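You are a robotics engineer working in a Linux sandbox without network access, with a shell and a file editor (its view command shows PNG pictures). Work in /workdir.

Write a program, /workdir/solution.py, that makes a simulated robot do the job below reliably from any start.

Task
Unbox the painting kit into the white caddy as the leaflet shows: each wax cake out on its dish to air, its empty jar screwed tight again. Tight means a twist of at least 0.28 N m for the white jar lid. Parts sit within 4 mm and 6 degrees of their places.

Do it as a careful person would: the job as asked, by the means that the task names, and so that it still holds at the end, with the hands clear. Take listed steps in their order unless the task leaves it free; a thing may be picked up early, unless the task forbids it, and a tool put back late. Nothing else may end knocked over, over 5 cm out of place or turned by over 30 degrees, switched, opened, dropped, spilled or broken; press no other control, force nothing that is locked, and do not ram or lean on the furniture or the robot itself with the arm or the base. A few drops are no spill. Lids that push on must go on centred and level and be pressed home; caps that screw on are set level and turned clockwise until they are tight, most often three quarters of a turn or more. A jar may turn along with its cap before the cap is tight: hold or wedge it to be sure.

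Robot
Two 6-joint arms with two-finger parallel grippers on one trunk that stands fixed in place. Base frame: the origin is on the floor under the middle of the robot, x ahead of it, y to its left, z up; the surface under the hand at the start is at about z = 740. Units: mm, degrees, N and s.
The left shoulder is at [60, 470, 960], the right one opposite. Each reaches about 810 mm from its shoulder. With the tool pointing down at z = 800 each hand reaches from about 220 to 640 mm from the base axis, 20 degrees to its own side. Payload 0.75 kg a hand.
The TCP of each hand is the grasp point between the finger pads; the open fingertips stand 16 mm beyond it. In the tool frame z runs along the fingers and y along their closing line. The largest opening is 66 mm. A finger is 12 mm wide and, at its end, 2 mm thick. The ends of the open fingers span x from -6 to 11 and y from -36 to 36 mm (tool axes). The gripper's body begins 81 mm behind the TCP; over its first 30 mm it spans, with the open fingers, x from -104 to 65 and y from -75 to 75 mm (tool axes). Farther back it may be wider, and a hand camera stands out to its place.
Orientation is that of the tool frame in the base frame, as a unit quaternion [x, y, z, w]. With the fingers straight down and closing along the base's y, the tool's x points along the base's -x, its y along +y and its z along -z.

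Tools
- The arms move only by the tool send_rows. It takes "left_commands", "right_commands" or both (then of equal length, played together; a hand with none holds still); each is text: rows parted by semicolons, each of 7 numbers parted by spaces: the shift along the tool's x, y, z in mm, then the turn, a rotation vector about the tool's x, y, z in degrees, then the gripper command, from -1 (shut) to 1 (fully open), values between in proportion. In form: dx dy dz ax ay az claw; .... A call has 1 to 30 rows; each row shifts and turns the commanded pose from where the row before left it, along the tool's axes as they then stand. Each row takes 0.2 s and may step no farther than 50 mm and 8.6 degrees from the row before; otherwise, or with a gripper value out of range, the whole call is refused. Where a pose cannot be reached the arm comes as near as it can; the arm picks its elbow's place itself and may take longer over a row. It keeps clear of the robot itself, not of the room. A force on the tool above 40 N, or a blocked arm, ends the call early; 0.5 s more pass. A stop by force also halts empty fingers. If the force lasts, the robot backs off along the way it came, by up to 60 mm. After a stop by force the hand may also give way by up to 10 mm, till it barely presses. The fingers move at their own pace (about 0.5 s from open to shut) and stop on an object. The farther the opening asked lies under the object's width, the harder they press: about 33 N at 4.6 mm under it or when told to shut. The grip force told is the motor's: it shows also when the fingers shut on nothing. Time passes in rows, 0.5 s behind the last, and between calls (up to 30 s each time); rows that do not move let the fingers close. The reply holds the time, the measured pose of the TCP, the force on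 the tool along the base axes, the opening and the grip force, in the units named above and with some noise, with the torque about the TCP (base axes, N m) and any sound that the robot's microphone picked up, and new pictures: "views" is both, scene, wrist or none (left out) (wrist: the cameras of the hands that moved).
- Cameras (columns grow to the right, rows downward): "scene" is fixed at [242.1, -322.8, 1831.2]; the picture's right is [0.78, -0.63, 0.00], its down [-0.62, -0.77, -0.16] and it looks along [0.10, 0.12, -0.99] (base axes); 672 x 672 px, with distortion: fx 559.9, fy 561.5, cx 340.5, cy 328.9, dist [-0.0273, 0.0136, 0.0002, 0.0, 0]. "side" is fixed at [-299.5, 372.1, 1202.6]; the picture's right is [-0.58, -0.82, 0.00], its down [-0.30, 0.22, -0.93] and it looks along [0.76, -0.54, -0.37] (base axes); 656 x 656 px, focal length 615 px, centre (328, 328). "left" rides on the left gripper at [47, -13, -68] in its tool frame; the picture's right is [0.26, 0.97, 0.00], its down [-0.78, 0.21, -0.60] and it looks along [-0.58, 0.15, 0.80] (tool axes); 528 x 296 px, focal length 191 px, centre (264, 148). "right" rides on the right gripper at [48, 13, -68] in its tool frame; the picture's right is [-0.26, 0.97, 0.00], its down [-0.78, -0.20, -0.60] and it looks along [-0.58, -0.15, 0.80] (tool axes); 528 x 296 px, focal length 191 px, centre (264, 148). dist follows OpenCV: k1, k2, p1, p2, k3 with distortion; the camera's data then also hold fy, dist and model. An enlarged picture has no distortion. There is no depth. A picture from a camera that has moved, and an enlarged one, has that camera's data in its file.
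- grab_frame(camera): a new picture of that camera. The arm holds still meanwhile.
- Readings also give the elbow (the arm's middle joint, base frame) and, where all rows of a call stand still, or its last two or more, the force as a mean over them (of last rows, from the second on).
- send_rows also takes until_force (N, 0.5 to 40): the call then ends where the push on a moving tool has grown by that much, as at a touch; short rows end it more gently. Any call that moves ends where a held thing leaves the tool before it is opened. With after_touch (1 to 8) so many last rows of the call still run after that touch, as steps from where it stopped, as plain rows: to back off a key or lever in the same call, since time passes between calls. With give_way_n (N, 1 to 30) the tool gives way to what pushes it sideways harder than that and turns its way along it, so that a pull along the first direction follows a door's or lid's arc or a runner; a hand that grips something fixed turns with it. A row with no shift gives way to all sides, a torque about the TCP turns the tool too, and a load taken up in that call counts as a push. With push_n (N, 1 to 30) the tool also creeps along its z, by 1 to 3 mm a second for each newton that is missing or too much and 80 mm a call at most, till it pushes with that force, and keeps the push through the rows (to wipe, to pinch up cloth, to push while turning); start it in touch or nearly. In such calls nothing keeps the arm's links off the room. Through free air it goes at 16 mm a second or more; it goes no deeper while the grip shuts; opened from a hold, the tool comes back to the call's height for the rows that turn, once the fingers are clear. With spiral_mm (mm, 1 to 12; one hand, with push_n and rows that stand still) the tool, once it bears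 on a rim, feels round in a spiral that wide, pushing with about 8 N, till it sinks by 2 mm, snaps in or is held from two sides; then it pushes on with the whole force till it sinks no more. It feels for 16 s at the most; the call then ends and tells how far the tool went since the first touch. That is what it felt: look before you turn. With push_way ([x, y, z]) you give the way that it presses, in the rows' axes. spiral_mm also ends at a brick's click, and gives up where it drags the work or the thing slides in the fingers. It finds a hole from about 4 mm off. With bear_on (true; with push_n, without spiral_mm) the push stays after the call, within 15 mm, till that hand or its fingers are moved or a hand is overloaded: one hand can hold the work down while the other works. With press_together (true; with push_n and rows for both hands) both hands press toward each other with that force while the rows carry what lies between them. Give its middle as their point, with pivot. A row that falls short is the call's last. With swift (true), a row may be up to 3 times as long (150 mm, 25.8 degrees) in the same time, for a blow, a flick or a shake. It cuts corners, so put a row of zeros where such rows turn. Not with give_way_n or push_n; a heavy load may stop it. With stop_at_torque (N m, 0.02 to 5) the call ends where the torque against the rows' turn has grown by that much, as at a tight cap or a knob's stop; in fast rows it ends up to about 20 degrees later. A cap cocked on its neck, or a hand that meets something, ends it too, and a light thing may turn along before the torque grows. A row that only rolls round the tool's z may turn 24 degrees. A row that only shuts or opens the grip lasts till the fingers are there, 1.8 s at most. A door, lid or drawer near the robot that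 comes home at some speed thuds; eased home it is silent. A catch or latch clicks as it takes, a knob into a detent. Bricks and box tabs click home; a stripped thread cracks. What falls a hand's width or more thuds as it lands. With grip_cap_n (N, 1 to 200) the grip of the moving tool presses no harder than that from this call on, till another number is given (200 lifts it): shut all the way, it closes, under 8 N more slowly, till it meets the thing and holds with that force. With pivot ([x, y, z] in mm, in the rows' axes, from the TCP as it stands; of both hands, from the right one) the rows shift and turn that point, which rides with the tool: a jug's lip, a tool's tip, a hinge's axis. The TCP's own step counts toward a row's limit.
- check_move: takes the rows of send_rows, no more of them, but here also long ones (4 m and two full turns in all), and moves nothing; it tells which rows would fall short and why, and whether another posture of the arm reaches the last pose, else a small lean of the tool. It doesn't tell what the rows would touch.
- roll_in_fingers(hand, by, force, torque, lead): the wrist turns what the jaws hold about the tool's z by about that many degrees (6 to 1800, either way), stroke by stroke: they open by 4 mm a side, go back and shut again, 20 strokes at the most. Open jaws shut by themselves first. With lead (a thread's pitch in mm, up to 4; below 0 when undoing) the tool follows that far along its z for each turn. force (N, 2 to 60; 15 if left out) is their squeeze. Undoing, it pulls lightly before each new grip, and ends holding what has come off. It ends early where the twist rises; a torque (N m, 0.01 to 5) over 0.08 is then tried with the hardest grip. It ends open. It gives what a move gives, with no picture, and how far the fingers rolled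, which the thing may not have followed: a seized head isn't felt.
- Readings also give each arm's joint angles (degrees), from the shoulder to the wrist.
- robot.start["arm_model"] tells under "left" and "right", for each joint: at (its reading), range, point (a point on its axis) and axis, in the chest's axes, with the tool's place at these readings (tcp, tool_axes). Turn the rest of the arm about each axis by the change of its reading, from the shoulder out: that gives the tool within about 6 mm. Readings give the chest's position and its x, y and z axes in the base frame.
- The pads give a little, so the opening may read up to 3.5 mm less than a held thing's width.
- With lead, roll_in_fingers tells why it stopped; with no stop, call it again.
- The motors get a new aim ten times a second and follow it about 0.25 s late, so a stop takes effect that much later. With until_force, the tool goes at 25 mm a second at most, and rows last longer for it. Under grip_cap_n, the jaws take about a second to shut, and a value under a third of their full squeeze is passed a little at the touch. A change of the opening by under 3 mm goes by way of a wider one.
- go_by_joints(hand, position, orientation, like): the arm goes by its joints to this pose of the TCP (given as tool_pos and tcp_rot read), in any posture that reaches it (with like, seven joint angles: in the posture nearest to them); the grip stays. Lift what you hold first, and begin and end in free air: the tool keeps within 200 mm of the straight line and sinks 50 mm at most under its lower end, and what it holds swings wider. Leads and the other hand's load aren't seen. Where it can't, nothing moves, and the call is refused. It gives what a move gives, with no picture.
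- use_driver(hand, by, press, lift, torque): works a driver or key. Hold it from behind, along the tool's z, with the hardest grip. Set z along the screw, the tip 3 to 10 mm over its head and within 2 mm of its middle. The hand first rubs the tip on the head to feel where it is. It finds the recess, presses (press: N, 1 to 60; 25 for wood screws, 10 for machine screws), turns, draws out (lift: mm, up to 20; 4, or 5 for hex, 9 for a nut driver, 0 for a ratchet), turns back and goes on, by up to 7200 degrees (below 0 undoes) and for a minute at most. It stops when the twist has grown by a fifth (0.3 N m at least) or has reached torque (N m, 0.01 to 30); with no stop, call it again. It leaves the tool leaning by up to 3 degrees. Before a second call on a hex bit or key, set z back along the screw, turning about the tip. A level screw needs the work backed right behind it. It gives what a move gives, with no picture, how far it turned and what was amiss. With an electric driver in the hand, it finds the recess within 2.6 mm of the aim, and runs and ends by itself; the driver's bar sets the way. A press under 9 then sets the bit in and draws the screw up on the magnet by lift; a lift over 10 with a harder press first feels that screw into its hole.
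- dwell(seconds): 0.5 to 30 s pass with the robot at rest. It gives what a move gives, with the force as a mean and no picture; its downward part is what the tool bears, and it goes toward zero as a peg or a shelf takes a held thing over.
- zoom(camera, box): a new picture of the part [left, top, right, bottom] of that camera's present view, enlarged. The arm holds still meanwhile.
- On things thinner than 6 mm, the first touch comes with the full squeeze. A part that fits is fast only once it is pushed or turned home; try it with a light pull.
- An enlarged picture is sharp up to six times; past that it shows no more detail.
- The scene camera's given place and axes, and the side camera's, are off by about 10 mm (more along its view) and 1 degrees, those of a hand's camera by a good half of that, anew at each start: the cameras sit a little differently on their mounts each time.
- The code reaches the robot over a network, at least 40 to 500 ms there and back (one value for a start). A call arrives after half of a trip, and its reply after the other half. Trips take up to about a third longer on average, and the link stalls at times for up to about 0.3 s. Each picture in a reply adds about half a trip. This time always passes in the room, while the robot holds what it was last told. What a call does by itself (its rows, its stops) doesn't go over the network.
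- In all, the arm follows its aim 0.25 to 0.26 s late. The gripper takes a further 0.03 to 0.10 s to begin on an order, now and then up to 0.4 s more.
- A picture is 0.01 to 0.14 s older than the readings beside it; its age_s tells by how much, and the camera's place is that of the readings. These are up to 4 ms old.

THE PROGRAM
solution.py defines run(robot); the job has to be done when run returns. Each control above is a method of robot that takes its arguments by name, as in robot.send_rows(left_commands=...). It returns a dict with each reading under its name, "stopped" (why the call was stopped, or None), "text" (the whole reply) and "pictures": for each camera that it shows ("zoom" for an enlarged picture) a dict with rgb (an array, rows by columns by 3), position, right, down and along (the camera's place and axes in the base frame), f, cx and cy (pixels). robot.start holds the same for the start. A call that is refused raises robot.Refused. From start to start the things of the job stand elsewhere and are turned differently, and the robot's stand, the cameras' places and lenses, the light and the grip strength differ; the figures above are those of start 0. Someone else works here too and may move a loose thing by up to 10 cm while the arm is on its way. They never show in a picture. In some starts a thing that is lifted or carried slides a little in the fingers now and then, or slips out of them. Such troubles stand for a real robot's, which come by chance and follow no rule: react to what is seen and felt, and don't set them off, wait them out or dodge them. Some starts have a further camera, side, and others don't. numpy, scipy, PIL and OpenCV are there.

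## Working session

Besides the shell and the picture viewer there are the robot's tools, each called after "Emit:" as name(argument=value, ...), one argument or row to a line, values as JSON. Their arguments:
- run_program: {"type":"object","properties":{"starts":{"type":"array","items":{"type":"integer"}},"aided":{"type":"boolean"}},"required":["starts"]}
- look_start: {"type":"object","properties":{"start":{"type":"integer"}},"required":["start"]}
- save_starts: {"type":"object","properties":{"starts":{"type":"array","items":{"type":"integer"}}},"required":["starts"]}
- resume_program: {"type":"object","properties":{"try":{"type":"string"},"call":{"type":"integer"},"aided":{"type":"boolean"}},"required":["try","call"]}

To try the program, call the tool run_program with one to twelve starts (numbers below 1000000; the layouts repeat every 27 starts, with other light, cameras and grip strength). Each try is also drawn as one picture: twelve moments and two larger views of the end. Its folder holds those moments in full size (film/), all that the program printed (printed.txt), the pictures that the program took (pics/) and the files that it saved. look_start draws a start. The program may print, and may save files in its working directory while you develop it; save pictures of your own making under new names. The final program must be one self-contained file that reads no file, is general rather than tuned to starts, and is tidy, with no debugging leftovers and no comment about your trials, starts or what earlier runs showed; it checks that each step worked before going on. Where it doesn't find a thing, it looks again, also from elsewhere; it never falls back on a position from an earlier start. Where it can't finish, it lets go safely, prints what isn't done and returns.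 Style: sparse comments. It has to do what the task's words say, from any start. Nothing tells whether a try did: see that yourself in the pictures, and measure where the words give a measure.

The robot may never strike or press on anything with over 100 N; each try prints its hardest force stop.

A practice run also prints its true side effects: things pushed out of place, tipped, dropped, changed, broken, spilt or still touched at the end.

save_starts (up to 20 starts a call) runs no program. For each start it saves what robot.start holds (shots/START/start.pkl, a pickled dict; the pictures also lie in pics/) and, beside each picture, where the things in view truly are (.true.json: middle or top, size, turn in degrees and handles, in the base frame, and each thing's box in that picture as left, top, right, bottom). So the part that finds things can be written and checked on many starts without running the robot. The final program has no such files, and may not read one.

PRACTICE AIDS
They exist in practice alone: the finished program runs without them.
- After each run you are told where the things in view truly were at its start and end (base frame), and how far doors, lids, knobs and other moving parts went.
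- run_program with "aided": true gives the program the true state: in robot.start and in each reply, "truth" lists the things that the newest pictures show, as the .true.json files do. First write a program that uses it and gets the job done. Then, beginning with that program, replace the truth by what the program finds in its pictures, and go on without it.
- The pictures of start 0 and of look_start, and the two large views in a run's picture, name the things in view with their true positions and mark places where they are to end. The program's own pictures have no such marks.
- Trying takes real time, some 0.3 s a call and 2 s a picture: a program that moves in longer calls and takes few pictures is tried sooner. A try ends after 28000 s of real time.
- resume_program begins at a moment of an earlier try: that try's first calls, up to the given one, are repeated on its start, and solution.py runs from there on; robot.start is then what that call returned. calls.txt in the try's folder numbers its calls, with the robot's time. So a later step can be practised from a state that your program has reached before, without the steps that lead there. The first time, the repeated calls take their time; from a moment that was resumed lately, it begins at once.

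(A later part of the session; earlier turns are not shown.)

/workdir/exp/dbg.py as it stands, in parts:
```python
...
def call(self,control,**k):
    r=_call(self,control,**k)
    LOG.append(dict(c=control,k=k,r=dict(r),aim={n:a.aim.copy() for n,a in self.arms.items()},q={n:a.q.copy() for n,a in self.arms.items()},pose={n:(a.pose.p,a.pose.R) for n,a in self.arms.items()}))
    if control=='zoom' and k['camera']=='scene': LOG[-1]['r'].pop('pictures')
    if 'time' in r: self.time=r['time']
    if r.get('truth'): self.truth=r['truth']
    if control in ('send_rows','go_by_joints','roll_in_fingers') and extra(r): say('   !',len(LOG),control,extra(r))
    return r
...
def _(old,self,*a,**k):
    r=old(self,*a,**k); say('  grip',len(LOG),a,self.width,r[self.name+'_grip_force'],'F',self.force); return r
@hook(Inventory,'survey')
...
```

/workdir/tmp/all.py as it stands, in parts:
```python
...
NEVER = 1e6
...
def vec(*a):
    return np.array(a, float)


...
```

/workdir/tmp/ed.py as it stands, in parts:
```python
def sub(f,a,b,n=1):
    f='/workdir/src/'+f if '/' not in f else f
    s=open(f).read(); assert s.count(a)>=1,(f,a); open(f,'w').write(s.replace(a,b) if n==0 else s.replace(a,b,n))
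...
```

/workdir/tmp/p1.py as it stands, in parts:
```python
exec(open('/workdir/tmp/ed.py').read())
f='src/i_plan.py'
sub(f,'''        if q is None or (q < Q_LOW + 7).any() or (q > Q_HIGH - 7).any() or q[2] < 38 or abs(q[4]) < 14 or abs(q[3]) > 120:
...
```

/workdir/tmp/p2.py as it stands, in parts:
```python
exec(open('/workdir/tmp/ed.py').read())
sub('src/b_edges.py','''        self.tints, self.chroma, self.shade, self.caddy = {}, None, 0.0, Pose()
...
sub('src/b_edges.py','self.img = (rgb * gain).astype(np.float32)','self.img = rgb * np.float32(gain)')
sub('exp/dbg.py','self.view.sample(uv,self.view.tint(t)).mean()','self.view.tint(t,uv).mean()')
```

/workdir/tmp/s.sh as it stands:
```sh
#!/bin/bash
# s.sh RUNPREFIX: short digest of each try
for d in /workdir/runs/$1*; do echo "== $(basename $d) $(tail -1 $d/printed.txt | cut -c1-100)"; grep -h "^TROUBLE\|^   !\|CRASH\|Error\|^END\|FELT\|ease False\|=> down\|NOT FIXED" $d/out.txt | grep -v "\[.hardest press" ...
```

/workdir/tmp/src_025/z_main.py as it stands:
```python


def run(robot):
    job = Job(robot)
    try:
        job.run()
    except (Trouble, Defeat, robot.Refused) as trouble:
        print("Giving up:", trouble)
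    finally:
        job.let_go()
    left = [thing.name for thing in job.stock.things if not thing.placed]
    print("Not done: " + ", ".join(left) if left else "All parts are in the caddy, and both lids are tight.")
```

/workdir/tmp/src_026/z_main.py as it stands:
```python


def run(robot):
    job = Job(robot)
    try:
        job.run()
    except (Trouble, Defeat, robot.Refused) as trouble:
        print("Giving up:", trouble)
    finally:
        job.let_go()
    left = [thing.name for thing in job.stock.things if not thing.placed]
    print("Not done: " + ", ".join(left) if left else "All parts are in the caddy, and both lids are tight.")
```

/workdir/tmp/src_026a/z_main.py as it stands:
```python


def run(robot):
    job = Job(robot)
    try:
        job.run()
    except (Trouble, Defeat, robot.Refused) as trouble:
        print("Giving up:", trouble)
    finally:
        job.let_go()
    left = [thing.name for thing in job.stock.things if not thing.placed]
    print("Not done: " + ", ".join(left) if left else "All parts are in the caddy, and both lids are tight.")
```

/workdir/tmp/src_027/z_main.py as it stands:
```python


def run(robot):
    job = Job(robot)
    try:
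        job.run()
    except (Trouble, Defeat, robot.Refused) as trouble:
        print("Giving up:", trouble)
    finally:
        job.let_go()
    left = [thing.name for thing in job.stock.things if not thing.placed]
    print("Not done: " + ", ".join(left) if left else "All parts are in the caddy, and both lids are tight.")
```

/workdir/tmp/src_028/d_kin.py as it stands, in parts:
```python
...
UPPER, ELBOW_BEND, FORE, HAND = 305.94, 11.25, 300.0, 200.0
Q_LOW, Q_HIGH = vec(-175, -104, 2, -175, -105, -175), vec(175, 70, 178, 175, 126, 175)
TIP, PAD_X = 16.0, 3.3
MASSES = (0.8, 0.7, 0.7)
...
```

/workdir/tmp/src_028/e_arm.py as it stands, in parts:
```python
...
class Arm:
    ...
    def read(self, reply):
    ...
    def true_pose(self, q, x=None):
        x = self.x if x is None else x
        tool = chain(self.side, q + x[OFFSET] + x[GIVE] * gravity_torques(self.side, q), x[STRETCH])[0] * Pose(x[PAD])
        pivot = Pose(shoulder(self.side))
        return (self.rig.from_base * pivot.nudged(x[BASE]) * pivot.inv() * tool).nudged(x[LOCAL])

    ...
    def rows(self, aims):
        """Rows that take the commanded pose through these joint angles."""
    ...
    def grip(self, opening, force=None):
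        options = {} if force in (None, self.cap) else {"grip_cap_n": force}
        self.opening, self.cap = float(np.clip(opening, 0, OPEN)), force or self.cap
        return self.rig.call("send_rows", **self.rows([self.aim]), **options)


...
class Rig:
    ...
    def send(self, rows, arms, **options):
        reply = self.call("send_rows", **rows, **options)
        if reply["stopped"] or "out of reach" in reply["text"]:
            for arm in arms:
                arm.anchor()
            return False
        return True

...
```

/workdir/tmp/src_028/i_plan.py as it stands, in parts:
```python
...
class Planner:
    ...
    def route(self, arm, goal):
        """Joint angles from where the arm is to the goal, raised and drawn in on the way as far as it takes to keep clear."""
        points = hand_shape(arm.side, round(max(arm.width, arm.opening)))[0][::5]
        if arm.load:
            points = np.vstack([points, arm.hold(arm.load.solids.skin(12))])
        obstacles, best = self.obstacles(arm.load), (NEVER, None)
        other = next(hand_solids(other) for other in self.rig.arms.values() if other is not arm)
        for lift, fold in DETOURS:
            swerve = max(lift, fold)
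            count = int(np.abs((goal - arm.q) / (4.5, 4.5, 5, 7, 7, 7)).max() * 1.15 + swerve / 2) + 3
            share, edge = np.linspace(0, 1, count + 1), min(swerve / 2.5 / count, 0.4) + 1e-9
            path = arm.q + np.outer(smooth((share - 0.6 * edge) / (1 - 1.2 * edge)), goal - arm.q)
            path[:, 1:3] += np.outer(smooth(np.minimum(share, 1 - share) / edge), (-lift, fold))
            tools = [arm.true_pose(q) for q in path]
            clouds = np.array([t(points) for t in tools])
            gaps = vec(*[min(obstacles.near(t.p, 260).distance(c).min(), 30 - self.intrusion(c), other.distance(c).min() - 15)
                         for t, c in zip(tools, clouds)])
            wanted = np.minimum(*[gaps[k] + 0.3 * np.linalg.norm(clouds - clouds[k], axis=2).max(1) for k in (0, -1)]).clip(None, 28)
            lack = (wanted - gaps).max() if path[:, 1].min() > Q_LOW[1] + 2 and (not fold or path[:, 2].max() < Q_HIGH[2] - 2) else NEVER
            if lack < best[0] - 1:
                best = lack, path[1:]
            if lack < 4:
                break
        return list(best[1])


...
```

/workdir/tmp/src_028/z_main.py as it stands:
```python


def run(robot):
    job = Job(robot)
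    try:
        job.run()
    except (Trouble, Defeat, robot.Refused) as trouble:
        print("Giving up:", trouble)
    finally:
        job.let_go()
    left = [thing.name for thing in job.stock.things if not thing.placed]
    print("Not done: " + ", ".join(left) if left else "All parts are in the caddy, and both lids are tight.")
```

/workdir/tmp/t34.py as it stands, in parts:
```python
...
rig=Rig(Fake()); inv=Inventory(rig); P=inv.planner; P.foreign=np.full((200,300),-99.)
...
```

```bash
cd /workdir && grep -n -B8 -A6 "! 184" runs/028_start49/out.txt | cut -c1-330; grep -n -A8 "^NUDGE" runs/028_start49/out.txt | cut -c1-200
```

```text
135-  grip 166 (0, 200) 41.8 33.0 F [-0.4 -0.1 -3. ]
136-  look 168 left  [-0.18  0.05 -0.03  0.01  0.05 -0.06] F [-3.1  3.6 -2.6]
137-  hold q 0.76 shown 0.75 d [ 0.01 -0.01  0.12  0.   -0.    0.  ] w 41.8 [-135.31  169.81 1110.1 ] tilt 61.9 err [-0.31 -0.51  0.4 ] true tilt 62 yaw 20.0
138-  inside None [0.0, 0.0] [113.09 105.78  89.4 ] q [ 51.  -4.  95.  15.  44. -84.] [ 50.  28. 105. -37. -79. -15.]
139-  settle [1.25 6.69 6.66] -> [-0.34 -1.06  1.87  0.31 -0.35 -0.17] 1.0 in 2 F [-2.9 -3.   1.4]
140-  settle [ 0.78 -0.23  1.29] -> [-0.23 -0.33  0.59 -0.11 -0.27 -0.01] 0.5 in 2 F [-1.8 -3.2  0.3]
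141-  grip 179 (0, 200) 36.8 33.2 F [-1.5 -2.   1. ]
142-  strain True w 36.8 [(-12.8, -0.02, -0.04), (-12.4, 0.25, 0.14), (-11.8, 0.42, 0.31), (-11.6, 0.43, 0.33), (-11.1, 0.51, 0.37)]
143:   ! 184 send_rows ["right hand out of reach, approached as far as the arm can: row 1 (row 1: the arm can't take that pose from this posture; short by 0.0 mm and 3.0 degrees)"]
144-  grip 184 (56,) 55.7 0.1 F [ 1.3  1.2 -1.1]
145-  look 190 left  [-0.05  0.39 -0.12  0.01  0.03 -0.01] F [-2.2  6.1  1.3]
146-  hold q 0.93 shown 0.75 d [-0.01 -0.    0.23  0.01 -0.01  0.  ] w 41.8 [-135.07   31.12  787.38] tilt 0.2 err [-0.07  0.13 -0.12] true tilt 1 yaw -49.0
147-  look 192 left  [-0.07  0.09  0.07 -0.01  0.04 -0.02] F [ 1.5 -0.9  1.5]
148-  hold q 0.93 shown 0.75 d [-0.02 -0.    0.1   0.   -0.01  0.  ] w 41.8 [-135.56   31.26  770.85] tilt 0.3 err [ 0.44  0.26 -0.65] true tilt 1 yaw -49.0
149-  ease True (-0.3, 2.0) (0.7 0.3 6.0 F0) (0.2 -0.4 3.0 F2) (-0.5 -0.2 1.3 F1) (-1.0 -0.2 -0.6 F2)
38:NUDGE 40 t 91.1 real 181 blue wax cake [-107.01  234.56  762.02]
39-  look 43 left NOT FIXED [0. 0. 0. 0. 0. 0.] F [-2.9  3.7  1.6]
40-  seek blue wax cake q 0.95 shown 0.91 tint 1.00 [-107.13  234.37  761.84] tilt 0.0 err [-0.13  0.37 -0.16] true tilt 0 yaw -89.0 
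41-  settle [-0.08  0.4   0.24] -> [-0.08  0.4   0.24 -0.09  0.06 -0.04] 0.5 in 0 F [-1.6  2.2  2.3]
42-  settle [-0.55  0.85 -1.75] -> [-0.16  0.53  0.16  0.11  0.21 -0.  ] 0.4 in 1 F [ 0.3 -1.3  2.1]
43-  look 51 left NOT FIXED [0. 0. 0. 0. 0. 0.] F [ 2.8 -4.8 -1.5]
44-  seek blue wax cake q 0.90 shown 0.96 tint 0.95 [-97.14 244.7  762.05] tilt 0.0 err [-0.14  0.7   0.05] true tilt 0 yaw -95.0 
45-  seek lilac tray q 0.88 shown 0.90 tint 0.82 [-105.03  265.95  761.02] tilt 0.0 err [-1.03  0.95  0.02] true tilt 0 yaw 91.0 
46-  nudged 51 [-97.14 244.7  762.05] tilt 0.0 err [-0.14  0.7   0.05] true tilt 0 yaw -95.0
```

```bash
cd /workdir && cat > tmp/p3.py <<'E'
exec(open('/workdir/tmp/ed.py').read())
sub('src/d_kin.py','''Q_LOW, Q_HIGH = vec(-175, -104, 2, -175, -105, -175), vec(175, 70, 178, 175, 126, 175)
''','''# The shoulder is kept from leaning far back, where the upper arm could meet a wall.
Q_LOW, Q_HIGH = vec(-175, -28, 2, -175, -105, -175), vec(175, 70, 178, 175, 126, 175)
''')
sub('src/i_plan.py','''            tools = [arm.true_pose(q) for q in path]
''','''            path[1:-1, 1] = np.maximum(path[1:-1, 1], Q_LOW[1] + 4)
            tools = [arm.true_pose(q) for q in path]
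''')
sub('src/i_plan.py','''if path[:, 1].min() > Q_LOW[1] + 2 and (not fold or path[:, 2].max() < Q_HIGH[2] - 2) else NEVER''','''if not fold or path[:, 2].max() < Q_HIGH[2] - 2 else NEVER''')
sub('src/e_arm.py','''        return self.rig.call("send_rows", **self.rows([self.aim]), **options)
''','''        self.rig.send(self.rows([self.aim]), [self], **options)
''')
sub('exp/dbg.py',"self.width,r[self.name+'_grip_force'],'F'","self.width,'F'")
E
python3 tmp/p3.py; ls tmp/t3[0-9].py; cat tmp/t33.py; cat tmp/t34.py 2>/dev/null | head -40
```

```text
tmp/t30.py
tmp/t31.py
tmp/t32.py
tmp/t33.py
tmp/t34.py
tmp/t35.py
tmp/t36.py
tmp/t37.py
tmp/t38.py
tmp/t39.py
import pickle,glob,os,numpy as np
np.set_printoptions(suppress=True,precision=0,linewidth=200)
M=[]
for d in sorted(glob.glob('/workdir/runs/02[4-9]*'))+sorted(glob.glob('/workdir/runs/03*')):
    if not os.path.exists(d+'/log.pkl'): continue
    L=pickle.load(open(d+'/log.pkl','rb')); out=[]
    for n in range(2,len(L)):
        e,b=L[n],L[n-1]
        for a,o in (('left','right'),('right','left')):
            moving=(a+'_commands' in e['k'] and o+'_commands' not in e['k']) or e['k'].get('hand')==a
            if moving and e['pose'][o][0][2]>1030 and np.abs(e['q'][a]-b['q'][a]).max()>15:
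                s=np.linalg.norm(e['pose'][o][0]-b['pose'][o][0])
                if s>1.5 and np.abs(e['q'][a][:5]-b['q'][a][:5]).max()>15: out.append(f'{n+1}:{s:.0f}')
        if e['c']=='grab_frame' and 'cam' not in e and e['k']['camera']!='scene' and e['pose']['left'][0][2]>1000:
            M.append((d[-11:],e['k']['camera'],e['q'],e['pose']))
    print(d[-11:],*out)
pickle.dump(M,open('/workdir/tmp/meets.pkl','wb')); print(len(M))
exec(open('/workdir/tmp/rv.py').read().split("if __name__")[0])
rig=Rig(Fake()); inv=Inventory(rig); P=inv.planner; P.foreign=np.full((200,300),-99.)
for d,t,q,pose in pickle.load(open('tmp/meets.pkl','rb')):
    rig.from_base=Pose(-caddy_of(int(d[-2:]))); T=rig.arms[t]; H=next(a for a in rig.arms.values() if a is not T)
    H.q=q[H.name]; T.q=q[t]; H.load=inv.things[2]; H.hold=H.pose.inv()*T.pose*Pose(Z*30)*ON_GLASS.inv(); T.load=None; T.width=T.opening=56
    back=T.joints_for(T.pose*Pose(-Z*50),T.q); out=[]; pts=hand_shape(T.side,56)[0]; S=hand_solids(H)
    for a,b in ((parked(T),back),(back,parked(T))):
        T.q=a; p=P.route(T,b); line=np.linspace(a,b,40)
        gap=lambda p:min(S.distance(T.true_pose(x)(pts)).min() for x in p)
        out.append(f'straight {gap(line):.0f} routed {gap(p):.0f} n{len(p)} minz {min(T.true_pose(x)(pts)[:,2].min() for x in p):.0f}')
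    print(d,t[0],back.round(),*out,sep=' | ')
```

```bash
cd /workdir && python3 tmp/t33.py | tail -8 && sed -i "s/ n{len(p)} minz/ n{len(p)} q1 {min(x[1] for x in p):.0f} minz/" tmp/t34.py && python3 tmp/t34.py | awk -F'|' '{print $1,$3,$4}' | sort -t' ' -k8,8n | head -60
```

```text
027_start51 136:2 153:2
028_start33
028_start42 88:2
028_start46
028_start49
028_start51 155:2
028_start53
54
025_start34   [ 38.  48.  95. -41. -96.  30.]   straight 13 routed 51 n37 q1 -24 minz 842 
027_start28   [ 43.  36.  95. -56. -96.  17.]   straight 20 routed 54 n41 q1 -24 minz 925 
027_start33   [ 35.  46.  71. -64. -96.  30.]   straight -12 routed 47 n41 q1 -24 minz 939 
027_start40   [ 38.  42.  83. -60. -96.   6.]   straight -5 routed 43 n41 q1 -24 minz 925 
027_start40   [ 39.  45.  84. -67. -95.   2.]   straight -9 routed 47 n41 q1 -24 minz 896 
027_start46   [ 43.  36.  95. -60. -97.  15.]   straight 17 routed 53 n41 q1 -24 minz 926 
027_start50   [ 37.  40.  85. -59. -95.   6.]   straight -2 routed 43 n37 q1 -24 minz 935 
027_start50   [ 38.  35.  99. -42. -85. -30.]   straight 16 routed 41 n36 q1 -24 minz 922 
027_start51   [ 38.  42.  83. -55. -96.  10.]   straight -1 routed 46 n37 q1 -24 minz 921 
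028_start33   [ 36.  48.  72. -63. -97.  36.]   straight -9 routed 43 n41 q1 -24 minz 924 
028_start46   [ 43.  36.  95. -59. -97.  18.]   straight 17 routed 54 n41 q1 -24 minz 925 
028_start49   [ 38.  42.  85. -61. -97.  13.]   straight -6 routed 41 n42 q1 -24 minz 918 
028_start51   [ 38.  43.  82. -55. -96.   1.]   straight -3 routed 46 n37 q1 -24 minz 921 
028_start53   [ 39.  48.  80. -61. -95.   4.]   straight -9 routed 48 n41 q1 -24 minz 886 
027_start51   [ 37.  34. 100. -42. -88. -41.]   straight 14 routed 45 n36 q1 -24 minz 923 
028_start33   [ 43.  33. 102. -46. -86. -12.]   straight 21 routed 55 n36 q1 -24 minz 920 
024_start39   [ 46.  46. 103. -14. -88. -44.]   straight 40 routed 40 n29 q1 -14 minz 824 
025_start29   [ 43.  46. 103. -42. -96.  32.]   straight 17 routed 47 n37 q1 -24 minz 833 
025_start36   [ 44.  46. 103. -37. -96.   8.]   straight 15 routed 52 n37 q1 -24 minz 830 
027_start33   [ 42.  34. 103. -45. -87. -13.]   straight 19 routed 54 n36 q1 -24 minz 912 
024_start29   [ 43.  45. 104. -42. -96.  25.]   straight 16 routed 55 n37 q1 -24 minz 841 
024_start39   [ 47.  45. 104. -13. -89. -35.]   straight 40 routed 40 n29 q1 -14 minz 823 
025_start29   [ 42.  44. 104. -43. -95.  29.]   straight 17 routed 51 n37 q1 -24 minz 842 
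024_start29   [ 43.  44. 105. -42. -96.  28.]   straight 19 routed 53 n37 q1 -24 minz 843 
027_start28   [ 43.  31. 107. -37. -86. -27.]   straight 28 routed 42 n36 q1 -24 minz 917 
024_start31   [ 45.  43. 108. -42. -95. -13.]   straight 7 routed 50 n46 q1 -24 minz 828 
027_start48   [ 43.  30. 108. -35. -87. -23.]   straight 31 routed 44 n36 q1 -24 minz 924 
025_start34   [ 53.  44. 111.  -7. -96. -42.]   straight 40 routed 40 n30 q1 -14 minz 820 
025_start37   [ 53.  42. 112. -34. -97. -19.]   straight 20 routed 48 n37 q1 -24 minz 828 
026_start34   [ 46.  27. 113. -35. -90.  15.]   straight 43 routed 43 n29 q1 -14 minz 932 
028_start49   [ 45.  27. 113. -40. -87. -17.]   straight 32 routed 53 n36 q1 -24 minz 924 
025_start36   [ 60.  43. 114.  -0. -97. -32.]   straight 43 routed 44 n30 q1 -14 minz 820 
028_start53   [ 45.  27. 114. -41. -89.  18.]   straight 40 routed 40 n29 q1 -14 minz 932 
028_start42   [ 52.  29. 116. -33. -96.   6.]   straight 43 routed 43 n30 q1 -14 minz 908 
028_start51   [ 45.  27. 116. -35. -90. -33.]   straight 32 routed 50 n36 q1 -24 minz 918 
026_start42   [ 52.  28. 117. -34. -94.   4.]   straight 44 routed 44 n30 q1 -14 minz 916 
027_start47   [ 52.  25. 119. -37. -89.   5.]   straight 45 routed 45 n29 q1 -14 minz 923 
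026_start29   [ 51.  23. 120. -36. -88.   2.]   straight 45 routed 45 n29 q1 -14 minz 932 
027_start47   [ 52.  25. 120. -36. -88. -30.]   straight 37 routed 37 n29 q1 -14 minz 916 
027_start48   [ 51.  23. 120. -28. -89.  14.]   straight 51 routed 51 n29 q1 -14 minz 939 
026_start29   [ 52.  24. 121. -34. -89.  13.]   straight 49 routed 49 n29 q1 -14 minz 932 
026_start35   [ 52.  24. 121. -34. -91.  10.]   straight 48 routed 48 n29 q1 -14 minz 926 
026_start44   [ 51.  24. 121. -34. -91.  -1.]   straight 45 routed 45 n30 q1 -14 minz 924 
026_start44   [ 59.  24. 121.  -6. -85. -59.]   straight 54 routed 54 n29 q1 -14 minz 918 
026_start35   [ 52.  24. 122. -34. -91. -23.]   straight 39 routed 39 n29 q1 -14 minz 918 
027_start41   [ 49.  22. 122. -31. -89.   1.]   straight 46 routed 46 n29 q1 -14 minz 933 
027_start46   [ 50.  22. 122. -31. -91.   9.]   straight 48 routed 48 n29 q1 -14 minz 933 
028_start46   [ 50.  23. 122. -31. -91. -26.]   straight 40 routed 40 n29 q1 -14 minz 923 
026_start34   [ 64.  23. 123.   2. -87. -49.]   straight 56 routed 56 n29 q1 -14 minz 918 
027_start41   [ 50.  22. 123. -29. -89.  14.]   straight 50 routed 50 n29 q1 -14 minz 940 
026_start43   [ 49.  22. 124. -36. -90.   3.]   straight 45 routed 45 n29 q1 -14 minz 929 
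026_start43   [ 50.  22. 124. -36. -92. -23.]   straight 38 routed 38 n30 q1 -14 minz 917 
026_start42   [ 72.  22. 126.   6. -88. -67.]   straight 55 routed 55 n29 q1 -14 minz 917 
028_start42   [ 72.  21. 127.   6. -88. -68.]   straight 55 routed 55 n29 q1 -14 minz 921 
```

```bash
cd /workdir
./build.sh src/z_main.py exp/dbg.py exp/full.py && python3 -c "import ast;ast.parse(open('solution.py').read())" && rm -rf tmp/src_029 && cp -r src tmp/src_029
```

```text
(no output)
```

Emit:
run_program(
  starts=[54,55,56,57,58,59,65,79],
  aided=true,
)

```text
start 54: the program ran to its end; ended at 654 s after 431 calls; force stops 0; side effects: none; picture: runs/029_start54/film.png
truly, at the start (base frame, mm): wax jar middle [391.0, 209.0, 767.0], turned -45.0 degrees; pink wax cake middle [365.0, 175.0, 758.0], turned -90.0 degrees; lilac sorting tray middle [423.0, 80.0, 761.0], turned -116.0 degrees; pink placing pen middle [427.0, -382.0, 778.0], turned 90.0 degrees; pink drill tube middle [551.0, -584.0, 767.0], turned 128.0 degrees; wax jar middle [339.0, 264.0, 754.0], turned -142.0 degrees; blue wax cake middle [365.0, 79.0, 758.0], turned -90.0 degrees; lilac sorting tray middle [521.0, 135.0, 761.0], turned -79.0 degrees; blue placing pen middle [427.0, -492.0, 778.0], turned 90.0 degrees; blue drill tube middle [478.0, -346.0, 780.0], turned 7.0 degrees; guarded tweezers middle [427.0, -437.0, 774.0], turned 90.0 degrees; white jar lid middle [391.0, 209.0, 778.0], turned -45.0 degrees; white jar lid middle [339.0, 264.0, 765.0], turned -142.0 degrees; unboxing project board middle [445.0, -155.0, 744.0], turned -90.0 degrees; white desk caddy middle [470.0, -155.0, 775.0], turned -90.0 degrees; purple kit carton middle [445.0, 127.0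, 759.0], turned -90.0 degrees
truly, at the end (base frame, mm): wax jar middle [409.0, -50.0, 771.0], turned 122.0 degrees; pink wax cake middle [409.0, -118.0, 766.0], turned 135.0 degrees; lilac sorting tray middle [468.0, -94.0, 768.0], turned 90.0 degrees; pink placing pen middle [534.0, -103.0, 817.0], turned -121.0 degrees; pink drill tube middle [535.0, -50.0, 803.0], turned -131.0 degrees; wax jar middle [410.0, -259.0, 771.0], turned -129.0 degrees; blue wax cake middle [407.0, -191.0, 766.0], turned 53.0 degrees; lilac sorting tray middle [469.0, -217.0, 768.0], turned -90.0 degrees; blue placing pen middle [536.0, -207.0, 817.0], turned -9.0 degrees; blue drill tube middle [535.0, -260.0, 803.0], turned 9.0 degrees; guarded tweezers middle [427.0, -437.0, 774.0], turned 90.0 degrees; white jar lid middle [409.0, -50.0, 782.0], turned 122.0 degrees; white jar lid middle [410.0, -259.0, 782.0], turned -129.0 degrees
All parts are in the caddy, and both lids are tight.

start 55: the program ran to its end; ended at 629 s after 414 calls; force stops 0; side effects: none; picture: runs/029_start55/film.png
truly, at the start (base frame, mm): wax jar middle [289.0, 363.0, 758.0], turned 166.0 degrees; pink wax cake middle [315.0, 275.0, 758.0], turned -90.0 degrees; lilac sorting tray middle [400.0, 227.0, 761.0], turned -90.0 degrees; pink placing pen middle [377.0, -283.0, 778.0], turned 90.0 degrees; pink drill tube middle [261.0, -146.0, 776.0], turned -9.0 degrees; wax jar middle [320.0, 230.0, 767.0], turned 66.0 degrees; blue wax cake middle [315.0, 179.0, 758.0], turned -90.0 degrees; lilac sorting tray middle [480.0, 227.0, 761.0], turned -90.0 degrees; blue placing pen middle [377.0, -393.0, 778.0], turned 90.0 degrees; blue drill tube middle [552.0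, -431.0, 776.0], turned -156.0 degrees; guarded tweezers middle [377.0, -337.0, 774.0], turned 90.0 degrees; white jar lid middle [289.0, 366.0, 769.0], turned 166.0 degrees; white jar lid middle [320.0, 230.0, 778.0], turned 66.0 degrees; white desk caddy middle [420.0, -55.0, 775.0], turned -90.0 degrees; unboxing project board middle [395.0, -55.0, 744.0], turned -90.0 degrees; purple kit carton middle [395.0, 227.0, 759.0], turned -90.0 degrees
truly, at the end (base frame, mm): wax jar middle [359.0, -162.0, 771.0], turned 19.0 degrees; pink wax cake middle [359.0, -19.0, 766.0], turned 148.0 degrees; lilac sorting tray middle [417.0, 7.0, 768.0], turned -90.0 degrees; pink placing pen middle [484.0, -3.0, 817.0], turned -104.0 degrees; pink drill tube middle [485.0, 50.0, 803.0], turned 166.0 degrees; wax jar middle [359.0, 49.0, 771.0], turned -34.0 degrees; blue wax cake middle [359.0, -91.0, 766.0], turned 146.0 degrees; lilac sorting tray middle [418.0, -119.0, 768.0], turned 90.0 degrees; blue placing pen middle [484.0, -107.0, 817.0], turned -130.0 degrees; blue drill tube middle [485.0, -160.0, 803.0], turned 88.0 degrees; guarded tweezers middle [485.0, -56.0, 817.0], turned -91.0 degrees; white jar lid middle [359.0, -162.0, 782.0], turned 19.0 degrees; white jar lid middle [359.0, 49.0, 782.0], turned -34.0 degrees; purple kit carton middle [395.0, 227.0, 759.0], turned -90.0 degrees; upturned carton top middle [395.0, -338.0, 763.0], turned -90.0 degrees; unboxing project board middle [395.0, -55.0, 744.0], turned -90.0 degrees
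All parts are in the caddy, and both lids are tight.

start 56: the program ran to its end; ended at 1870 s after 740 calls; force stops 0; side effects: wax jar pink is still touched; picture: runs/029_start56/film.png
truly, at the start (base frame, mm): wax jar middle [321.0, 178.0, 767.0], turned 61.0 degrees; pink wax cake middle [315.0, 275.0, 758.0], turned -90.0 degrees; lilac sorting tray middle [415.0, 168.0, 761.0], turned 90.0 degrees; pink placing pen middle [377.0, -283.0, 778.0], turned 90.0 degrees; pink drill tube middle [545.0, -215.0, 776.0], turned 161.0 degrees; wax jar middle [291.0, 36.0, 763.0], turned -109.0 degrees; blue wax cake middle [320.0, 178.0, 762.0], turned -18.0 degrees; lilac sorting tray middle [492.0, 243.0, 761.0], turned 78.0 degrees; blue placing pen middle [377.0, -393.0, 778.0], turned 90.0 degrees; blue drill tube middle [569.0, -342.0, 767.0], turned -141.0 degrees; guarded tweezers middle [377.0, -337.0, 774.0], turned 90.0 degrees; white jar lid middle [321.0, 178.0, 778.0], turned 61.0 degrees; white jar lid middle [291.0, 36.0, 774.0], turned -109.0 degrees; purple kit carton middle [395.0, 227.0, 759.0], turned -90.0 degrees; white desk caddy middle [420.0, -55.0, 775.0], turned -90.0 degrees; unboxing project board middle [395.0, -55.0, 744.0], turned -90.0 degrees
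truly, at the end (base frame, mm): wax jar middle [191.0, 90.0, 759.0], turned 152.0 degrees; pink wax cake middle [360.0, -20.0, 766.0], turned 32.0 degrees; lilac sorting tray middle [419.0, -117.0, 768.0], turned 90.0 degrees; pink placing pen middle [485.0, -4.0, 817.0], turned -108.0 degrees; pink drill tube middle [486.0, 49.0, 803.0], turned 136.0 degrees; wax jar middle [359.0, 50.0, 771.0], turned -177.0 degrees; blue wax cake middle [359.0, -92.0, 766.0], turned 80.0 degrees; lilac sorting tray middle [419.0, 6.0, 768.0], turned -90.0 degrees; blue placing pen middle [485.0, -107.0, 817.0], turned -141.0 degrees; blue drill tube middle [486.0, -160.0, 803.0], turned 100.0 degrees; guarded tweezers middle [484.0, -56.0, 817.0], turned -90.0 degrees; white jar lid middle [319.0, 180.0, 759.0], turned 64.0 degrees; white jar lid middle [359.0, 50.0, 782.0], turned -177.0 degrees; purple kit carton middle [395.0, 227.0, 759.0], turned -90.0 degrees; upturned carton top middle [395.0, -339.0, 763.0], turned -90.0 degrees; unboxing project board middle [395.0, -55.0, 744.0], turned -90.0 degrees
Not done: jar

start 57: the program ran to its end; ended at 623 s after 421 calls; force stops 0; side effects: none; picture: runs/029_start57/film.png
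truly, at the start (base frame, mm): wax jar middle [290.0, 34.0, 763.0], turned 143.0 degrees; pink wax cake middle [316.0, 276.0, 758.0], turned -95.0 degrees; lilac sorting tray middle [401.0, 227.0, 761.0], turned -90.0 degrees; pink placing pen middle [377.0, -282.0, 778.0], turned 90.0 degrees; pink drill tube middle [553.0, -431.0, 776.0], turned 84.0 degrees; wax jar middle [340.0, 254.0, 773.0], turned -126.0 degrees; blue wax cake middle [315.0, 179.0, 758.0], turned -90.0 degrees; lilac sorting tray middle [480.0, 227.0, 761.0], turned -90.0 degrees; blue placing pen middle [377.0, -392.0, 778.0], turned 90.0 degrees; blue drill tube middle [383.0, -429.0, 780.0], turned -61.0 degrees; guarded tweezers middle [377.0, -337.0, 774.0], turned 90.0 degrees; white jar lid middle [290.0, 34.0, 774.0], turned 143.0 degrees; white jar lid middle [344.0, 244.0, 775.0], turned -126.0 degrees; purple kit carton middle [395.0, 227.0, 759.0], turned -90.0 degrees; white desk caddy middle [420.0, -55.0, 775.0], turned -90.0 degrees; unboxing project board middle [395.0, -55.0, 744.0], turned -90.0 degrees
truly, at the end (base frame, mm): wax jar middle [360.0, 51.0, 771.0], turned -105.0 degrees; pink wax cake middle [361.0, -20.0, 766.0], turned -52.0 degrees; lilac sorting tray middle [418.0, 8.0, 768.0], turned -90.0 degrees; pink placing pen middle [486.0, -3.0, 817.0], turned -132.0 degrees; pink drill tube middle [486.0, 50.0, 803.0], turned -113.0 degrees; wax jar middle [359.0, -159.0, 771.0], turned -93.0 degrees; blue wax cake middle [359.0, -91.0, 766.0], turned 143.0 degrees; lilac sorting tray middle [419.0, -117.0, 768.0], turned 90.0 degrees; blue placing pen middle [485.0, -107.0, 817.0], turned -128.0 degrees; blue drill tube middle [486.0, -159.0, 803.0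], turned 82.0 degrees; guarded tweezers middle [485.0, -54.0, 817.0], turned -91.0 degrees; white jar lid middle [360.0, 51.0, 782.0], turned -105.0 degrees; white jar lid middle [359.0, -159.0, 782.0], turned -93.0 degrees; purple kit carton middle [395.0, 227.0, 759.0], turned -90.0 degrees; upturned carton top middle [395.0, -337.0, 763.0], turned -90.0 degrees; unboxing project board middle [395.0, -55.0, 744.0], turned -90.0 degrees
All parts are in the caddy, and both lids are tight.

start 58: the program ran to its end; ended at 966 s after 589 calls; force stops 0; side effects: none; picture: runs/029_start58/film.png
truly, at the start (base frame, mm): wax jar middle [385.0, 310.0, 759.0], turned -109.0 degrees; pink wax cake middle [367.0, 223.0, 758.0], turned -91.0 degrees; lilac sorting tray middle [395.0, 215.0, 768.0], turned -136.0 degrees; pink placing pen middle [427.0, -332.0, 778.0], turned 90.0 degrees; pink drill tube middle [526.0, -380.0, 780.0], turned 55.0 degrees; wax jar middle [312.0, -47.0, 763.0], turned -47.0 degrees; blue wax cake middle [365.0, 129.0, 758.0], turned -90.0 degrees; lilac sorting tray middle [530.0, 177.0, 761.0], turned -90.0 degrees; blue placing pen middle [427.0, -443.0, 778.0], turned 90.0 degrees; blue drill tube middle [453.0, -295.0, 780.0], turned -112.0 degrees; guarded tweezers middle [427.0, -387.0, 774.0], turned 90.0 degrees; white jar lid middle [385.0, 313.0, 769.0], turned -109.0 degrees; white jar lid middle [312.0, -47.0, 774.0], turned -48.0 degrees; unboxing project board middle [445.0, -105.0, 744.0], turned -90.0 degrees; white desk caddy middle [470.0, -105.0, 775.0], turned -90.0 degrees; purple kit carton middle [445.0, 177.0, 759.0], turned -90.0 degrees
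truly, at the end (base frame, mm): wax jar middle [410.0, 1.0, 771.0], turned -156.0 degrees; pink wax cake middle [366.0, 223.0, 758.0], turned -91.0 degrees; lilac sorting tray middle [469.0, -168.0, 768.0], turned -90.0 degrees; pink placing pen middle [535.0, -53.0, 817.0], turned -123.0 degrees; pink drill tube middle [536.0, 0.0, 803.0], turned 20.0 degrees; wax jar middle [409.0, -209.0, 771.0], turned 104.0 degrees; blue wax cake middle [410.0, -141.0, 766.0], turned -30.0 degrees; lilac sorting tray middle [469.0, -43.0, 768.0], turned -90.0 degrees; blue placing pen middle [535.0, -157.0, 817.0], turned -115.0 degrees; blue drill tube middle [535.0, -210.0, 803.0], turned 146.0 degrees; guarded tweezers middle [535.0, -105.0, 817.0], turned -90.0 degrees; white jar lid middle [410.0, 1.0, 782.0], turned -156.0 degrees; white jar lid middle [409.0, -209.0, 782.0], turned 104.0 degrees
Not done: pink wax cake

start 59: the program ran to its end; ended at 756 s after 447 calls; force stops 0; side effects: none; picture: runs/029_start59/film.png
truly, at the start (base frame, mm): wax jar middle [358.0, 312.0, 767.0], turned 38.0 degrees; pink wax cake middle [365.0, 275.0, 758.0], turned -90.0 degrees; lilac sorting tray middle [424.0, 254.0, 761.0], turned 88.0 degrees; pink placing pen middle [427.0, -283.0, 778.0], turned 90.0 degrees; pink drill tube middle [567.0, -361.0, 780.0], turned 124.0 degrees; wax jar middle [315.0, 18.0, 763.0], turned 150.0 degrees; blue wax cake middle [365.0, 179.0, 758.0], turned -90.0 degrees; lilac sorting tray middle [525.0, 155.0, 761.0], turned -168.0 degrees; blue placing pen middle [427.0, -393.0, 778.0], turned 90.0 degrees; blue drill tube middle [640.0, -363.0, 752.0], turned -91.0 degrees; guarded tweezers middle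 [427.0, -337.0, 774.0], turned 90.0 degrees; white jar lid middle [358.0, 312.0, 778.0], turned 38.0 degrees; white jar lid middle [315.0, 18.0, 774.0], turned 150.0 degrees; purple kit carton middle [445.0, 227.0, 759.0], turned -90.0 degrees; upturned carton top middle [445.0, -337.0, 763.0], turned -90.0 degrees; white desk caddy middle [470.0, -55.0, 775.0], turned -90.0 degrees
truly, at the end (base frame, mm): wax jar middle [408.0, 49.0, 771.0], turned -149.0 degrees; pink wax cake middle [410.0, -19.0, 766.0], turned 166.0 degrees; lilac sorting tray middle [468.0, 7.0, 768.0], turned -90.0 degrees; pink placing pen middle [536.0, -2.0, 817.0], turned -107.0 degrees; pink drill tube middle [535.0, 51.0, 803.0], turned 100.0 degrees; wax jar middle [409.0, -159.0, 771.0], turned -42.0 degrees; blue wax cake middle [409.0, -92.0, 766.0], turned 56.0 degrees; lilac sorting tray middle [469.0, -117.0, 768.0], turned 90.0 degrees; blue placing pen middle [535.0, -107.0, 817.0], turned -123.0 degrees; blue drill tube middle [535.0, -160.0, 803.0], turned 98.0 degrees; guarded tweezers middle [535.0, -54.0, 817.0], turned -90.0 degrees; white jar lid middle [408.0, 49.0, 782.0], turned -149.0 degrees; white jar lid middle [409.0, -159.0, 782.0], turned -42.0 degrees
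All parts are in the caddy, and both lids are tight.

start 65: the program ran to its end; ended at 720 s after 475 calls; force stops 0; side effects: none; picture: runs/029_start65/film.png
truly, at the start (base frame, mm): wax jar middle [309.0, 312.0, 767.0], turned -15.0 degrees; pink wax cake middle [315.0, 275.0, 758.0], turned -90.0 degrees; lilac sorting tray middle [409.0, 253.0, 761.0], turned -84.0 degrees; pink placing pen middle [377.0, -283.0, 778.0], turned 90.0 degrees; pink drill tube middle [363.0, -488.0, 767.0], turned 170.0 degrees; wax jar middle [487.0, 309.0, 767.0], turned 131.0 degrees; blue wax cake middle [315.0, 179.0, 758.0], turned -90.0 degrees; lilac sorting tray middle [489.0, 219.0, 761.0], turned -95.0 degrees; blue placing pen middle [377.0, -393.0, 778.0], turned 90.0 degrees; blue drill tube middle [573.0, -237.0, 767.0], turned 9.0 degrees; guarded tweezers middle [377.0, -337.0, 774.0], turned 90.0 degrees; white jar lid middle [309.0, 312.0, 778.0], turned -15.0 degrees; white jar lid middle [487.0, 309.0, 778.0], turned 131.0 degrees; white desk caddy middle [420.0, -55.0, 775.0], turned -90.0 degrees; unboxing project board middle [395.0, -55.0, 744.0], turned -90.0 degrees; upturned carton top middle [395.0, -337.0, 763.0], turned -90.0 degrees
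truly, at the end (base frame, mm): wax jar middle [357.0, -161.0, 771.0], turned 150.0 degrees; pink wax cake middle [358.0, -19.0, 766.0], turned 164.0 degrees; lilac sorting tray middle [418.0, -117.0, 768.0], turned 90.0 degrees; pink placing pen middle [483.0, -4.0, 817.0], turned -107.0 degrees; pink drill tube middle [483.0, 48.0, 803.0], turned 4.0 degrees; wax jar middle [357.0, 50.0, 771.0], turned 54.0 degrees; blue wax cake middle [357.0, -92.0, 766.0], turned 142.0 degrees; lilac sorting tray middle [418.0, 6.0, 768.0], turned -90.0 degrees; blue placing pen middle [484.0, -108.0, 817.0], turned -134.0 degrees; blue drill tube middle [482.0, -161.0, 803.0], turned 9.0 degrees; guarded tweezers middle [481.0, -57.0, 817.0], turned -90.0 degrees; white jar lid middle [357.0, -161.0, 782.0], turned 150.0 degrees; white jar lid middle [357.0, 50.0, 782.0], turned 54.0 degrees; purple kit carton middle [395.0, 227.0, 759.0], turned -90.0 degrees; upturned carton top middle [395.0, -337.0, 763.0], turned -90.0 degrees; unboxing project board middle [395.0, -55.0, 744.0], turned -90.0 degrees
All parts are in the caddy, and both lids are tight.

start 79: the program ran to its end; ended at 1568 s after 696 calls; force stops 2, the hardest at 45 N; side effects: none; picture: runs/029_start79/film.png
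truly, at the start (base frame, mm): wax jar middle [368.0, 75.0, 763.0], turned -72.0 degrees; pink wax cake middle [415.0, 275.0, 758.0], turned -90.0 degrees; lilac sorting tray middle [484.0, 255.0, 761.0], turned -87.0 degrees; pink placing pen middle [477.0, -283.0, 778.0], turned 90.0 degrees; pink drill tube middle [653.0, -413.0, 776.0], turned 157.0 degrees; wax jar middle [589.0, 272.0, 767.0], turned 51.0 degrees; blue wax cake middle [415.0, 179.0, 758.0], turned -90.0 degrees; lilac sorting tray middle [572.0, 169.0, 761.0], turned -40.0 degrees; blue placing pen middle [477.0, -393.0, 778.0], turned 90.0 degrees; blue drill tube middle [598.0, -321.0, 780.0], turned -96.0 degrees; guarded tweezers middle [477.0, -337.0, 774.0], turned 90.0 degrees; white jar lid middle [368.0, 75.0, 774.0], turned -72.0 degrees; white jar lid middle [589.0, 272.0, 778.0], turned 51.0 degrees; purple kit carton middle [495.0, 227.0, 759.0], turned -90.0 degrees; unboxing project board middle [495.0, -55.0, 744.0], turned -90.0 degrees; white desk caddy middle [520.0, -55.0, 775.0], turned -90.0 degrees
truly, at the end (base frame, mm): wax jar middle [459.0, -160.0, 771.0], turned -167.0 degrees; pink wax cake middle [461.0, -20.0, 766.0], turned 95.0 degrees; lilac sorting tray middle [518.0, 7.0, 768.0], turned 90.0 degrees; pink placing pen middle [586.0, -3.0, 817.0], turned -38.0 degrees; pink drill tube middle [585.0, 50.0, 803.0], turned 148.0 degrees; wax jar middle [459.0, 50.0, 771.0], turned -52.0 degrees; blue wax cake middle [458.0, -92.0, 766.0], turned 119.0 degrees; lilac sorting tray middle [519.0, -118.0, 768.0], turned -90.0 degrees; blue placing pen middle [585.0, -106.0, 817.0], turned -130.0 degrees; blue drill tube middle [585.0, -160.0, 803.0], turned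 -37.0 degrees; guarded tweezers middle [587.0, -53.0, 817.0], turned -90.0 degrees; white jar lid middle [459.0, -160.0, 782.0], turned -167.0 degrees; white jar lid middle [459.0, 50.0, 782.0], turned -52.0 degrees
Not done: tweezers
```

```bash
cd /workdir; tmp/s.sh 029 150 | head -90
```

```text
== 029_start54 All parts are in the caddy, and both lids are tight.
  => down [2.04 0.04 0.06]
  => down [0.44 0.43 0.11]
  => down [1.82 0.2  0.32]
  ease False (43.7, 1.5) (-1.6 -0.4 48.7 F0) (-1.7 -1.4 44.9 F3) (-0.4 -1.2 43.7 F2) (-1.1 -2.1 38.7 F1) (1.6 2.7 35.2 F2) (0.6 2.6 31.7 F4) (-0.6 2.0
  ease False (43.7, 1.5) (-1.1 -1.8 51.9 F0) (-1.4 0.3 45.8 F2) (-1.1 -0.6 41.7 F2) (1.2 -1.7 40.2 F2) (0.6 1.3 31.4 F1) (-0.5 1.6 27.3 F4) (0.0 1.5 2
  FELT 8 [ -2.34  -0.55 -28.33  -0.31  -2.01  -0.89] [-2.5 -3.1  2.3]
END 653.4 431 []
== 029_start55 All parts are in the caddy, and both lids are tight.
  => down [0.69 0.2  0.08]
END 628.0 413 []
== 029_start56 Not done: jar
  => down [0.77 0.13 0.04]
  FELT 12 [-5.4   3.78  6.14 -0.52  0.91 -2.55] [-0.4 -0.2  0.6]
   ! 212 send_rows ['heard: thud']
TROUBLE 227 Trouble the second hand missed the jar
TROUBLE 301 Trouble the jar has moved
TROUBLE 314 Replan the jar is not where it was thought to be
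TROUBLE 321 Replan the jar is not where it was thought to be
TROUBLE 323 Trouble there is no way to take the jar to its place
TROUBLE 337 Trouble there is no way to take the jar to its place
TROUBLE 351 Trouble there is no way to take the jar to its place
TROUBLE 364 Trouble there is no way to take the jar to its place
TROUBLE 378 Trouble there is no way to take the jar to its place
TROUBLE 391 Trouble there is no way to take the jar to its place
TROUBLE 405 Trouble there is no way to take the jar to its place
TROUBLE 418 Trouble there is no way to take the jar to its place
TROUBLE 432 Trouble there is no way to take the jar to its place
TROUBLE 445 Trouble there is no way to take the jar to its place
TROUBLE 458 Trouble there is no way to take the jar to its place
  => down [1.02 0.11 0.03]
END 1865.2 738 ['jar']
== 029_start57 All parts are in the caddy, and both lids are tight.
  => down [1.02 0.04 0.07]
  ease False (43.7, 1.5) (-0.0 -1.3 47.8 F0) (-1.5 -1.5 42.8 F2) (-0.1 0.4 42.3 F2) (0.1 0.9 41.4 F1) (0.2 0.3 39.5 F2) (-0.0 0.0 33.1 F2) (-0.4 -0.3 
END 622.1 420 []
== 029_start58 Not done: pink wax cake
  => down [0.47 0.21 0.03]
  => down [0.59 0.28 0.04]
TROUBLE 332 Replan the lilac tray is not where it was thought to be
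  => down [0.46 0.05 0.42]
  ease False (43.7, 0.9) (-2.5 0.0 49.6 F0) (-0.5 -1.1 47.0 F0) (0.6 0.1 46.9 F1) (0.8 0.9 45.4 F0) (1.2 0.4 45.4 F0) (0.6 -0.7 44.7 F1) (-0.2 -0.4 43
  ease False (43.7, 0.9) (1.7 -0.8 51.2 F0) (-0.3 -0.4 45.4 F2) (-1.1 -0.4 43.1 F3) (-0.6 0.4 43.1 F5) (0.7 1.0 43.4 F3) (0.8 1.0 43.4 F6) (0.8 0.8 43
  FELT 18 [ 2.65 -1.83 -1.78 -0.44  0.47 -0.86] [ 3.2  3.2 -0.1]
  ease False (43.7, 0.9) (2.9 -1.8 41.5 F-0) (2.6 -1.9 41.5 F1) (2.5 -1.7 41.4 F1) (2.6 -1.1 41.5 F2) (1.0 1.2 41.6 F4) (0.9 1.2 41.6 F4) (0.7 1.2 41.
  ease False (43.7, 0.9) (-4.2 -1.1 50.7 F0) (-1.8 1.0 46.2 F2) (-0.9 -0.3 45.4 F1) (0.3 -0.8 44.7 F2) (0.0 -0.0 43.6 F2) (1.0 -0.1 42.1 F2) (1.6 0.1 
  FELT 14 [  2.45   1.54 -34.92  -0.5    0.08  -0.48] [ 0.7  2.3 -0.9]
END 964.1 589 ['pink wax cake']
== 029_start59 All parts are in the caddy, and both lids are tight.
  => down [1.06 0.18 0.12]
  => down [ 1.48  0.08 90.03]
END 753.9 446 []
== 029_start65 All parts are in the caddy, and both lids are tight.
  => down [0.98 0.26 0.05]
  ease False (4.7, 0.8) (-0.7 -0.6 9.0 F0) (0.2 -0.1 6.2 F1) (1.0 1.1 5.2 F2) (-0.8 -1.0 4.3 F0) (-0.7 0.0 4.3 F2) (-0.7 0.3 2.7 F2) (1.0 1.0 2.9 F4) 
  FELT 18 [-4.86 -2.97  0.4   0.04 -1.24 -0.34] [-0.2  0.7 -1.4]
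  ease False (4.7, 0.8) (-3.0 -1.9 3.8 F-1) (-0.8 0.3 4.0 F-0) (-0.7 0.3 2.8 F4) (-0.6 0.3 2.6 F7)
  ease False (43.7, 0.9) (-2.0 1.0 50.3 F0) (-1.5 1.4 47.0 F2) (-0.2 0.7 46.4 F2) (0.2 -0.2 45.2 F2) (0.4 -0.7 42.8 F2) (0.4 -0.8 42.4 F4) (0.6 -0.7 4
  ease False (43.7, 0.9) (1.2 2.3 52.8 F0) (1.1 1.8 47.1 F1) (-0.2 -0.4 46.7 F1) (-1.0 -0.8 45.1 F2) (0.2 2.1 45.0 F2) (0.4 -0.7 44.3 F2) (-0.1 -1.6 4
  FELT 13 [ -1.54  -0.1  -43.79  -0.72   0.61  -1.61] [ 0.2 -0.5 -1.2]
END 717.2 474 []
== 029_start79 Not done: tweezers
TROUBLE 206 Replan the lilac tray is not where it was thought to be
  => down [1.44 0.13 0.18]
  ease False (43.7, 1.5) (-2.1 -1.4 48.4 F0) (-1.4 0.9 45.4 F1) (0.1 0.7 45.7 F2) (-0.4 -0.1 41.9 F2) (-1.2 -0.7 39.4 F2) (0.3 -1.2 33.2 F1) (0.9 0.4 
TROUBLE 407 Replan the tweezers is not where it was thought to be
  ease False (43.7, 0.9) (-5.0 2.7 59.4 F0) (-3.0 -0.5 46.2 F2) (-1.3 0.6 46.2 F3) (-1.0 0.6 46.2 F3) (-0.4 0.6 46.1 F4) (0.7 0.7 45.7 F4) (0.8 0.7 45
  ease False (43.7, 0.9) (-1.0 1.1 47.2 F0) (-0.9 0.6 45.5 F2) (0.7 -0.9 44.6 F2) (1.1 -0.3 44.7 F1) (0.5 0.4 44.8 F1) (-0.1 0.2 43.4 F2) (0.0 0.3 43.
  FELT 18 [ 0.21  1.52 -3.26  0.2  -0.07 -0.57] [0.8 0.8 0.1]
  ease False (43.7, 0.9) (1.1 2.4 40.1 F0) (1.6 3.7 39.7 F3) (2.5 3.5 39.5 F5) (0.4 1.8 39.3 F1) (0.6 1.7 39.2 F3) (1.0 2.1 39.5 F10) (1.4 0.0 39.1 F1
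  ease False (43.7, 0.9) (-7.4 3.1 48.6 F0) (-5.2 2.2 47.2 F2) (-2.9 0.9 46.8 F1) (-1.4 -1.3 44.7 F2) (0.6 -0.4 45.2 F2) (-0.6 0.5 43.9 F1) (-0.6 0.1 
  FELT 11 [ -1.05  -1.45 -36.27  -0.15   8.55  -0.64] [-2.5 -3.8  0.8]
  ease False (43.7, 0.9) (-8.4 0.1 3.2 F1) (-6.7 3.2 9.6 F15)
TROUBLE 480 Trouble the tweezers has moved
TROUBLE 493 Replan the tweezers is not where it was thought to be
TROUBLE 504 Replan the tweezers is not where it was thought to be
   ! 514 send_rows ['stopped in row 6 (left hand): the force on the tool passed its limit at 45 N (the readings are from after the stop)
   ! 519 send_rows ['stopped in row 6 (left hand): the force on the tool passed its limit at 45 N (the readings are from after the stop)
TROUBLE 523 Trouble the fingers missed the tweezers
TROUBLE 537 Replan the tweezers is not where it was thought to be
TROUBLE 554 Trouble the fingers missed the tweezers
TROUBLE 582 Trouble the fingers missed the tweezers
TROUBLE 596 Replan the tweezers is not where it was thought to be
TROUBLE 612 Trouble the fingers missed the tweezers
TROUBLE 625 Trouble the tweezers has moved
TROUBLE 646 Replan the tweezers is not where it was thought to be
TROUBLE 649 Trouble the tweezers has moved
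TROUBLE 675 Replan the tweezers is not where it was thought to be
TROUBLE 678 Trouble the tweezers has moved
END 1552.9 696 ['tweezers']
```

```bash
cd /workdir && grep -n "SURVEY\|tweezers" runs/029_start54/out.txt | cut -c1-170
```

```text
1:SURVEY 13 t 6.0 C [ 470. -155.    0.] []
12:     tweezers [ 64.21  -0.41 816.95] tilt 1.0 err [107.21 281.59  42.95] true tilt 90 yaw 90.0 placed
57:SURVEY 76 t 126.6 C [ 470. -155.    0.] []
68:     tweezers [ 64.21  -0.41 816.95] tilt 1.0 err [107.21 281.59  42.95] true tilt 90 yaw 90.0 placed
141:SURVEY 193 t 331.8 C [ 470. -155.    0.] []
152:     tweezers [ 64.21  -0.41 816.95] tilt 1.0 err [107.21 281.59  42.95] true tilt 90 yaw 90.0 placed
225:SURVEY 294 t 478.9 C [ 470. -155.    0.] []
236:     tweezers [ 64.21  -0.41 816.95] tilt 1.0 err [107.21 281.59  42.95] true tilt 90 yaw 90.0 placed
273:SURVEY 351 t 548.5 C [ 470. -155.    0.] []
284:     tweezers [ 64.21  -0.41 816.95] tilt 1.0 err [107.21 281.59  42.95] true tilt 90 yaw 90.0 placed
327:SURVEY 431 t 653.4 C [ 470. -155.    0.] []
338:     tweezers [ 64.21  -0.41 816.95] tilt 1.0 err [107.21 281.59  42.95] true tilt 90 yaw 90.0 placed
```

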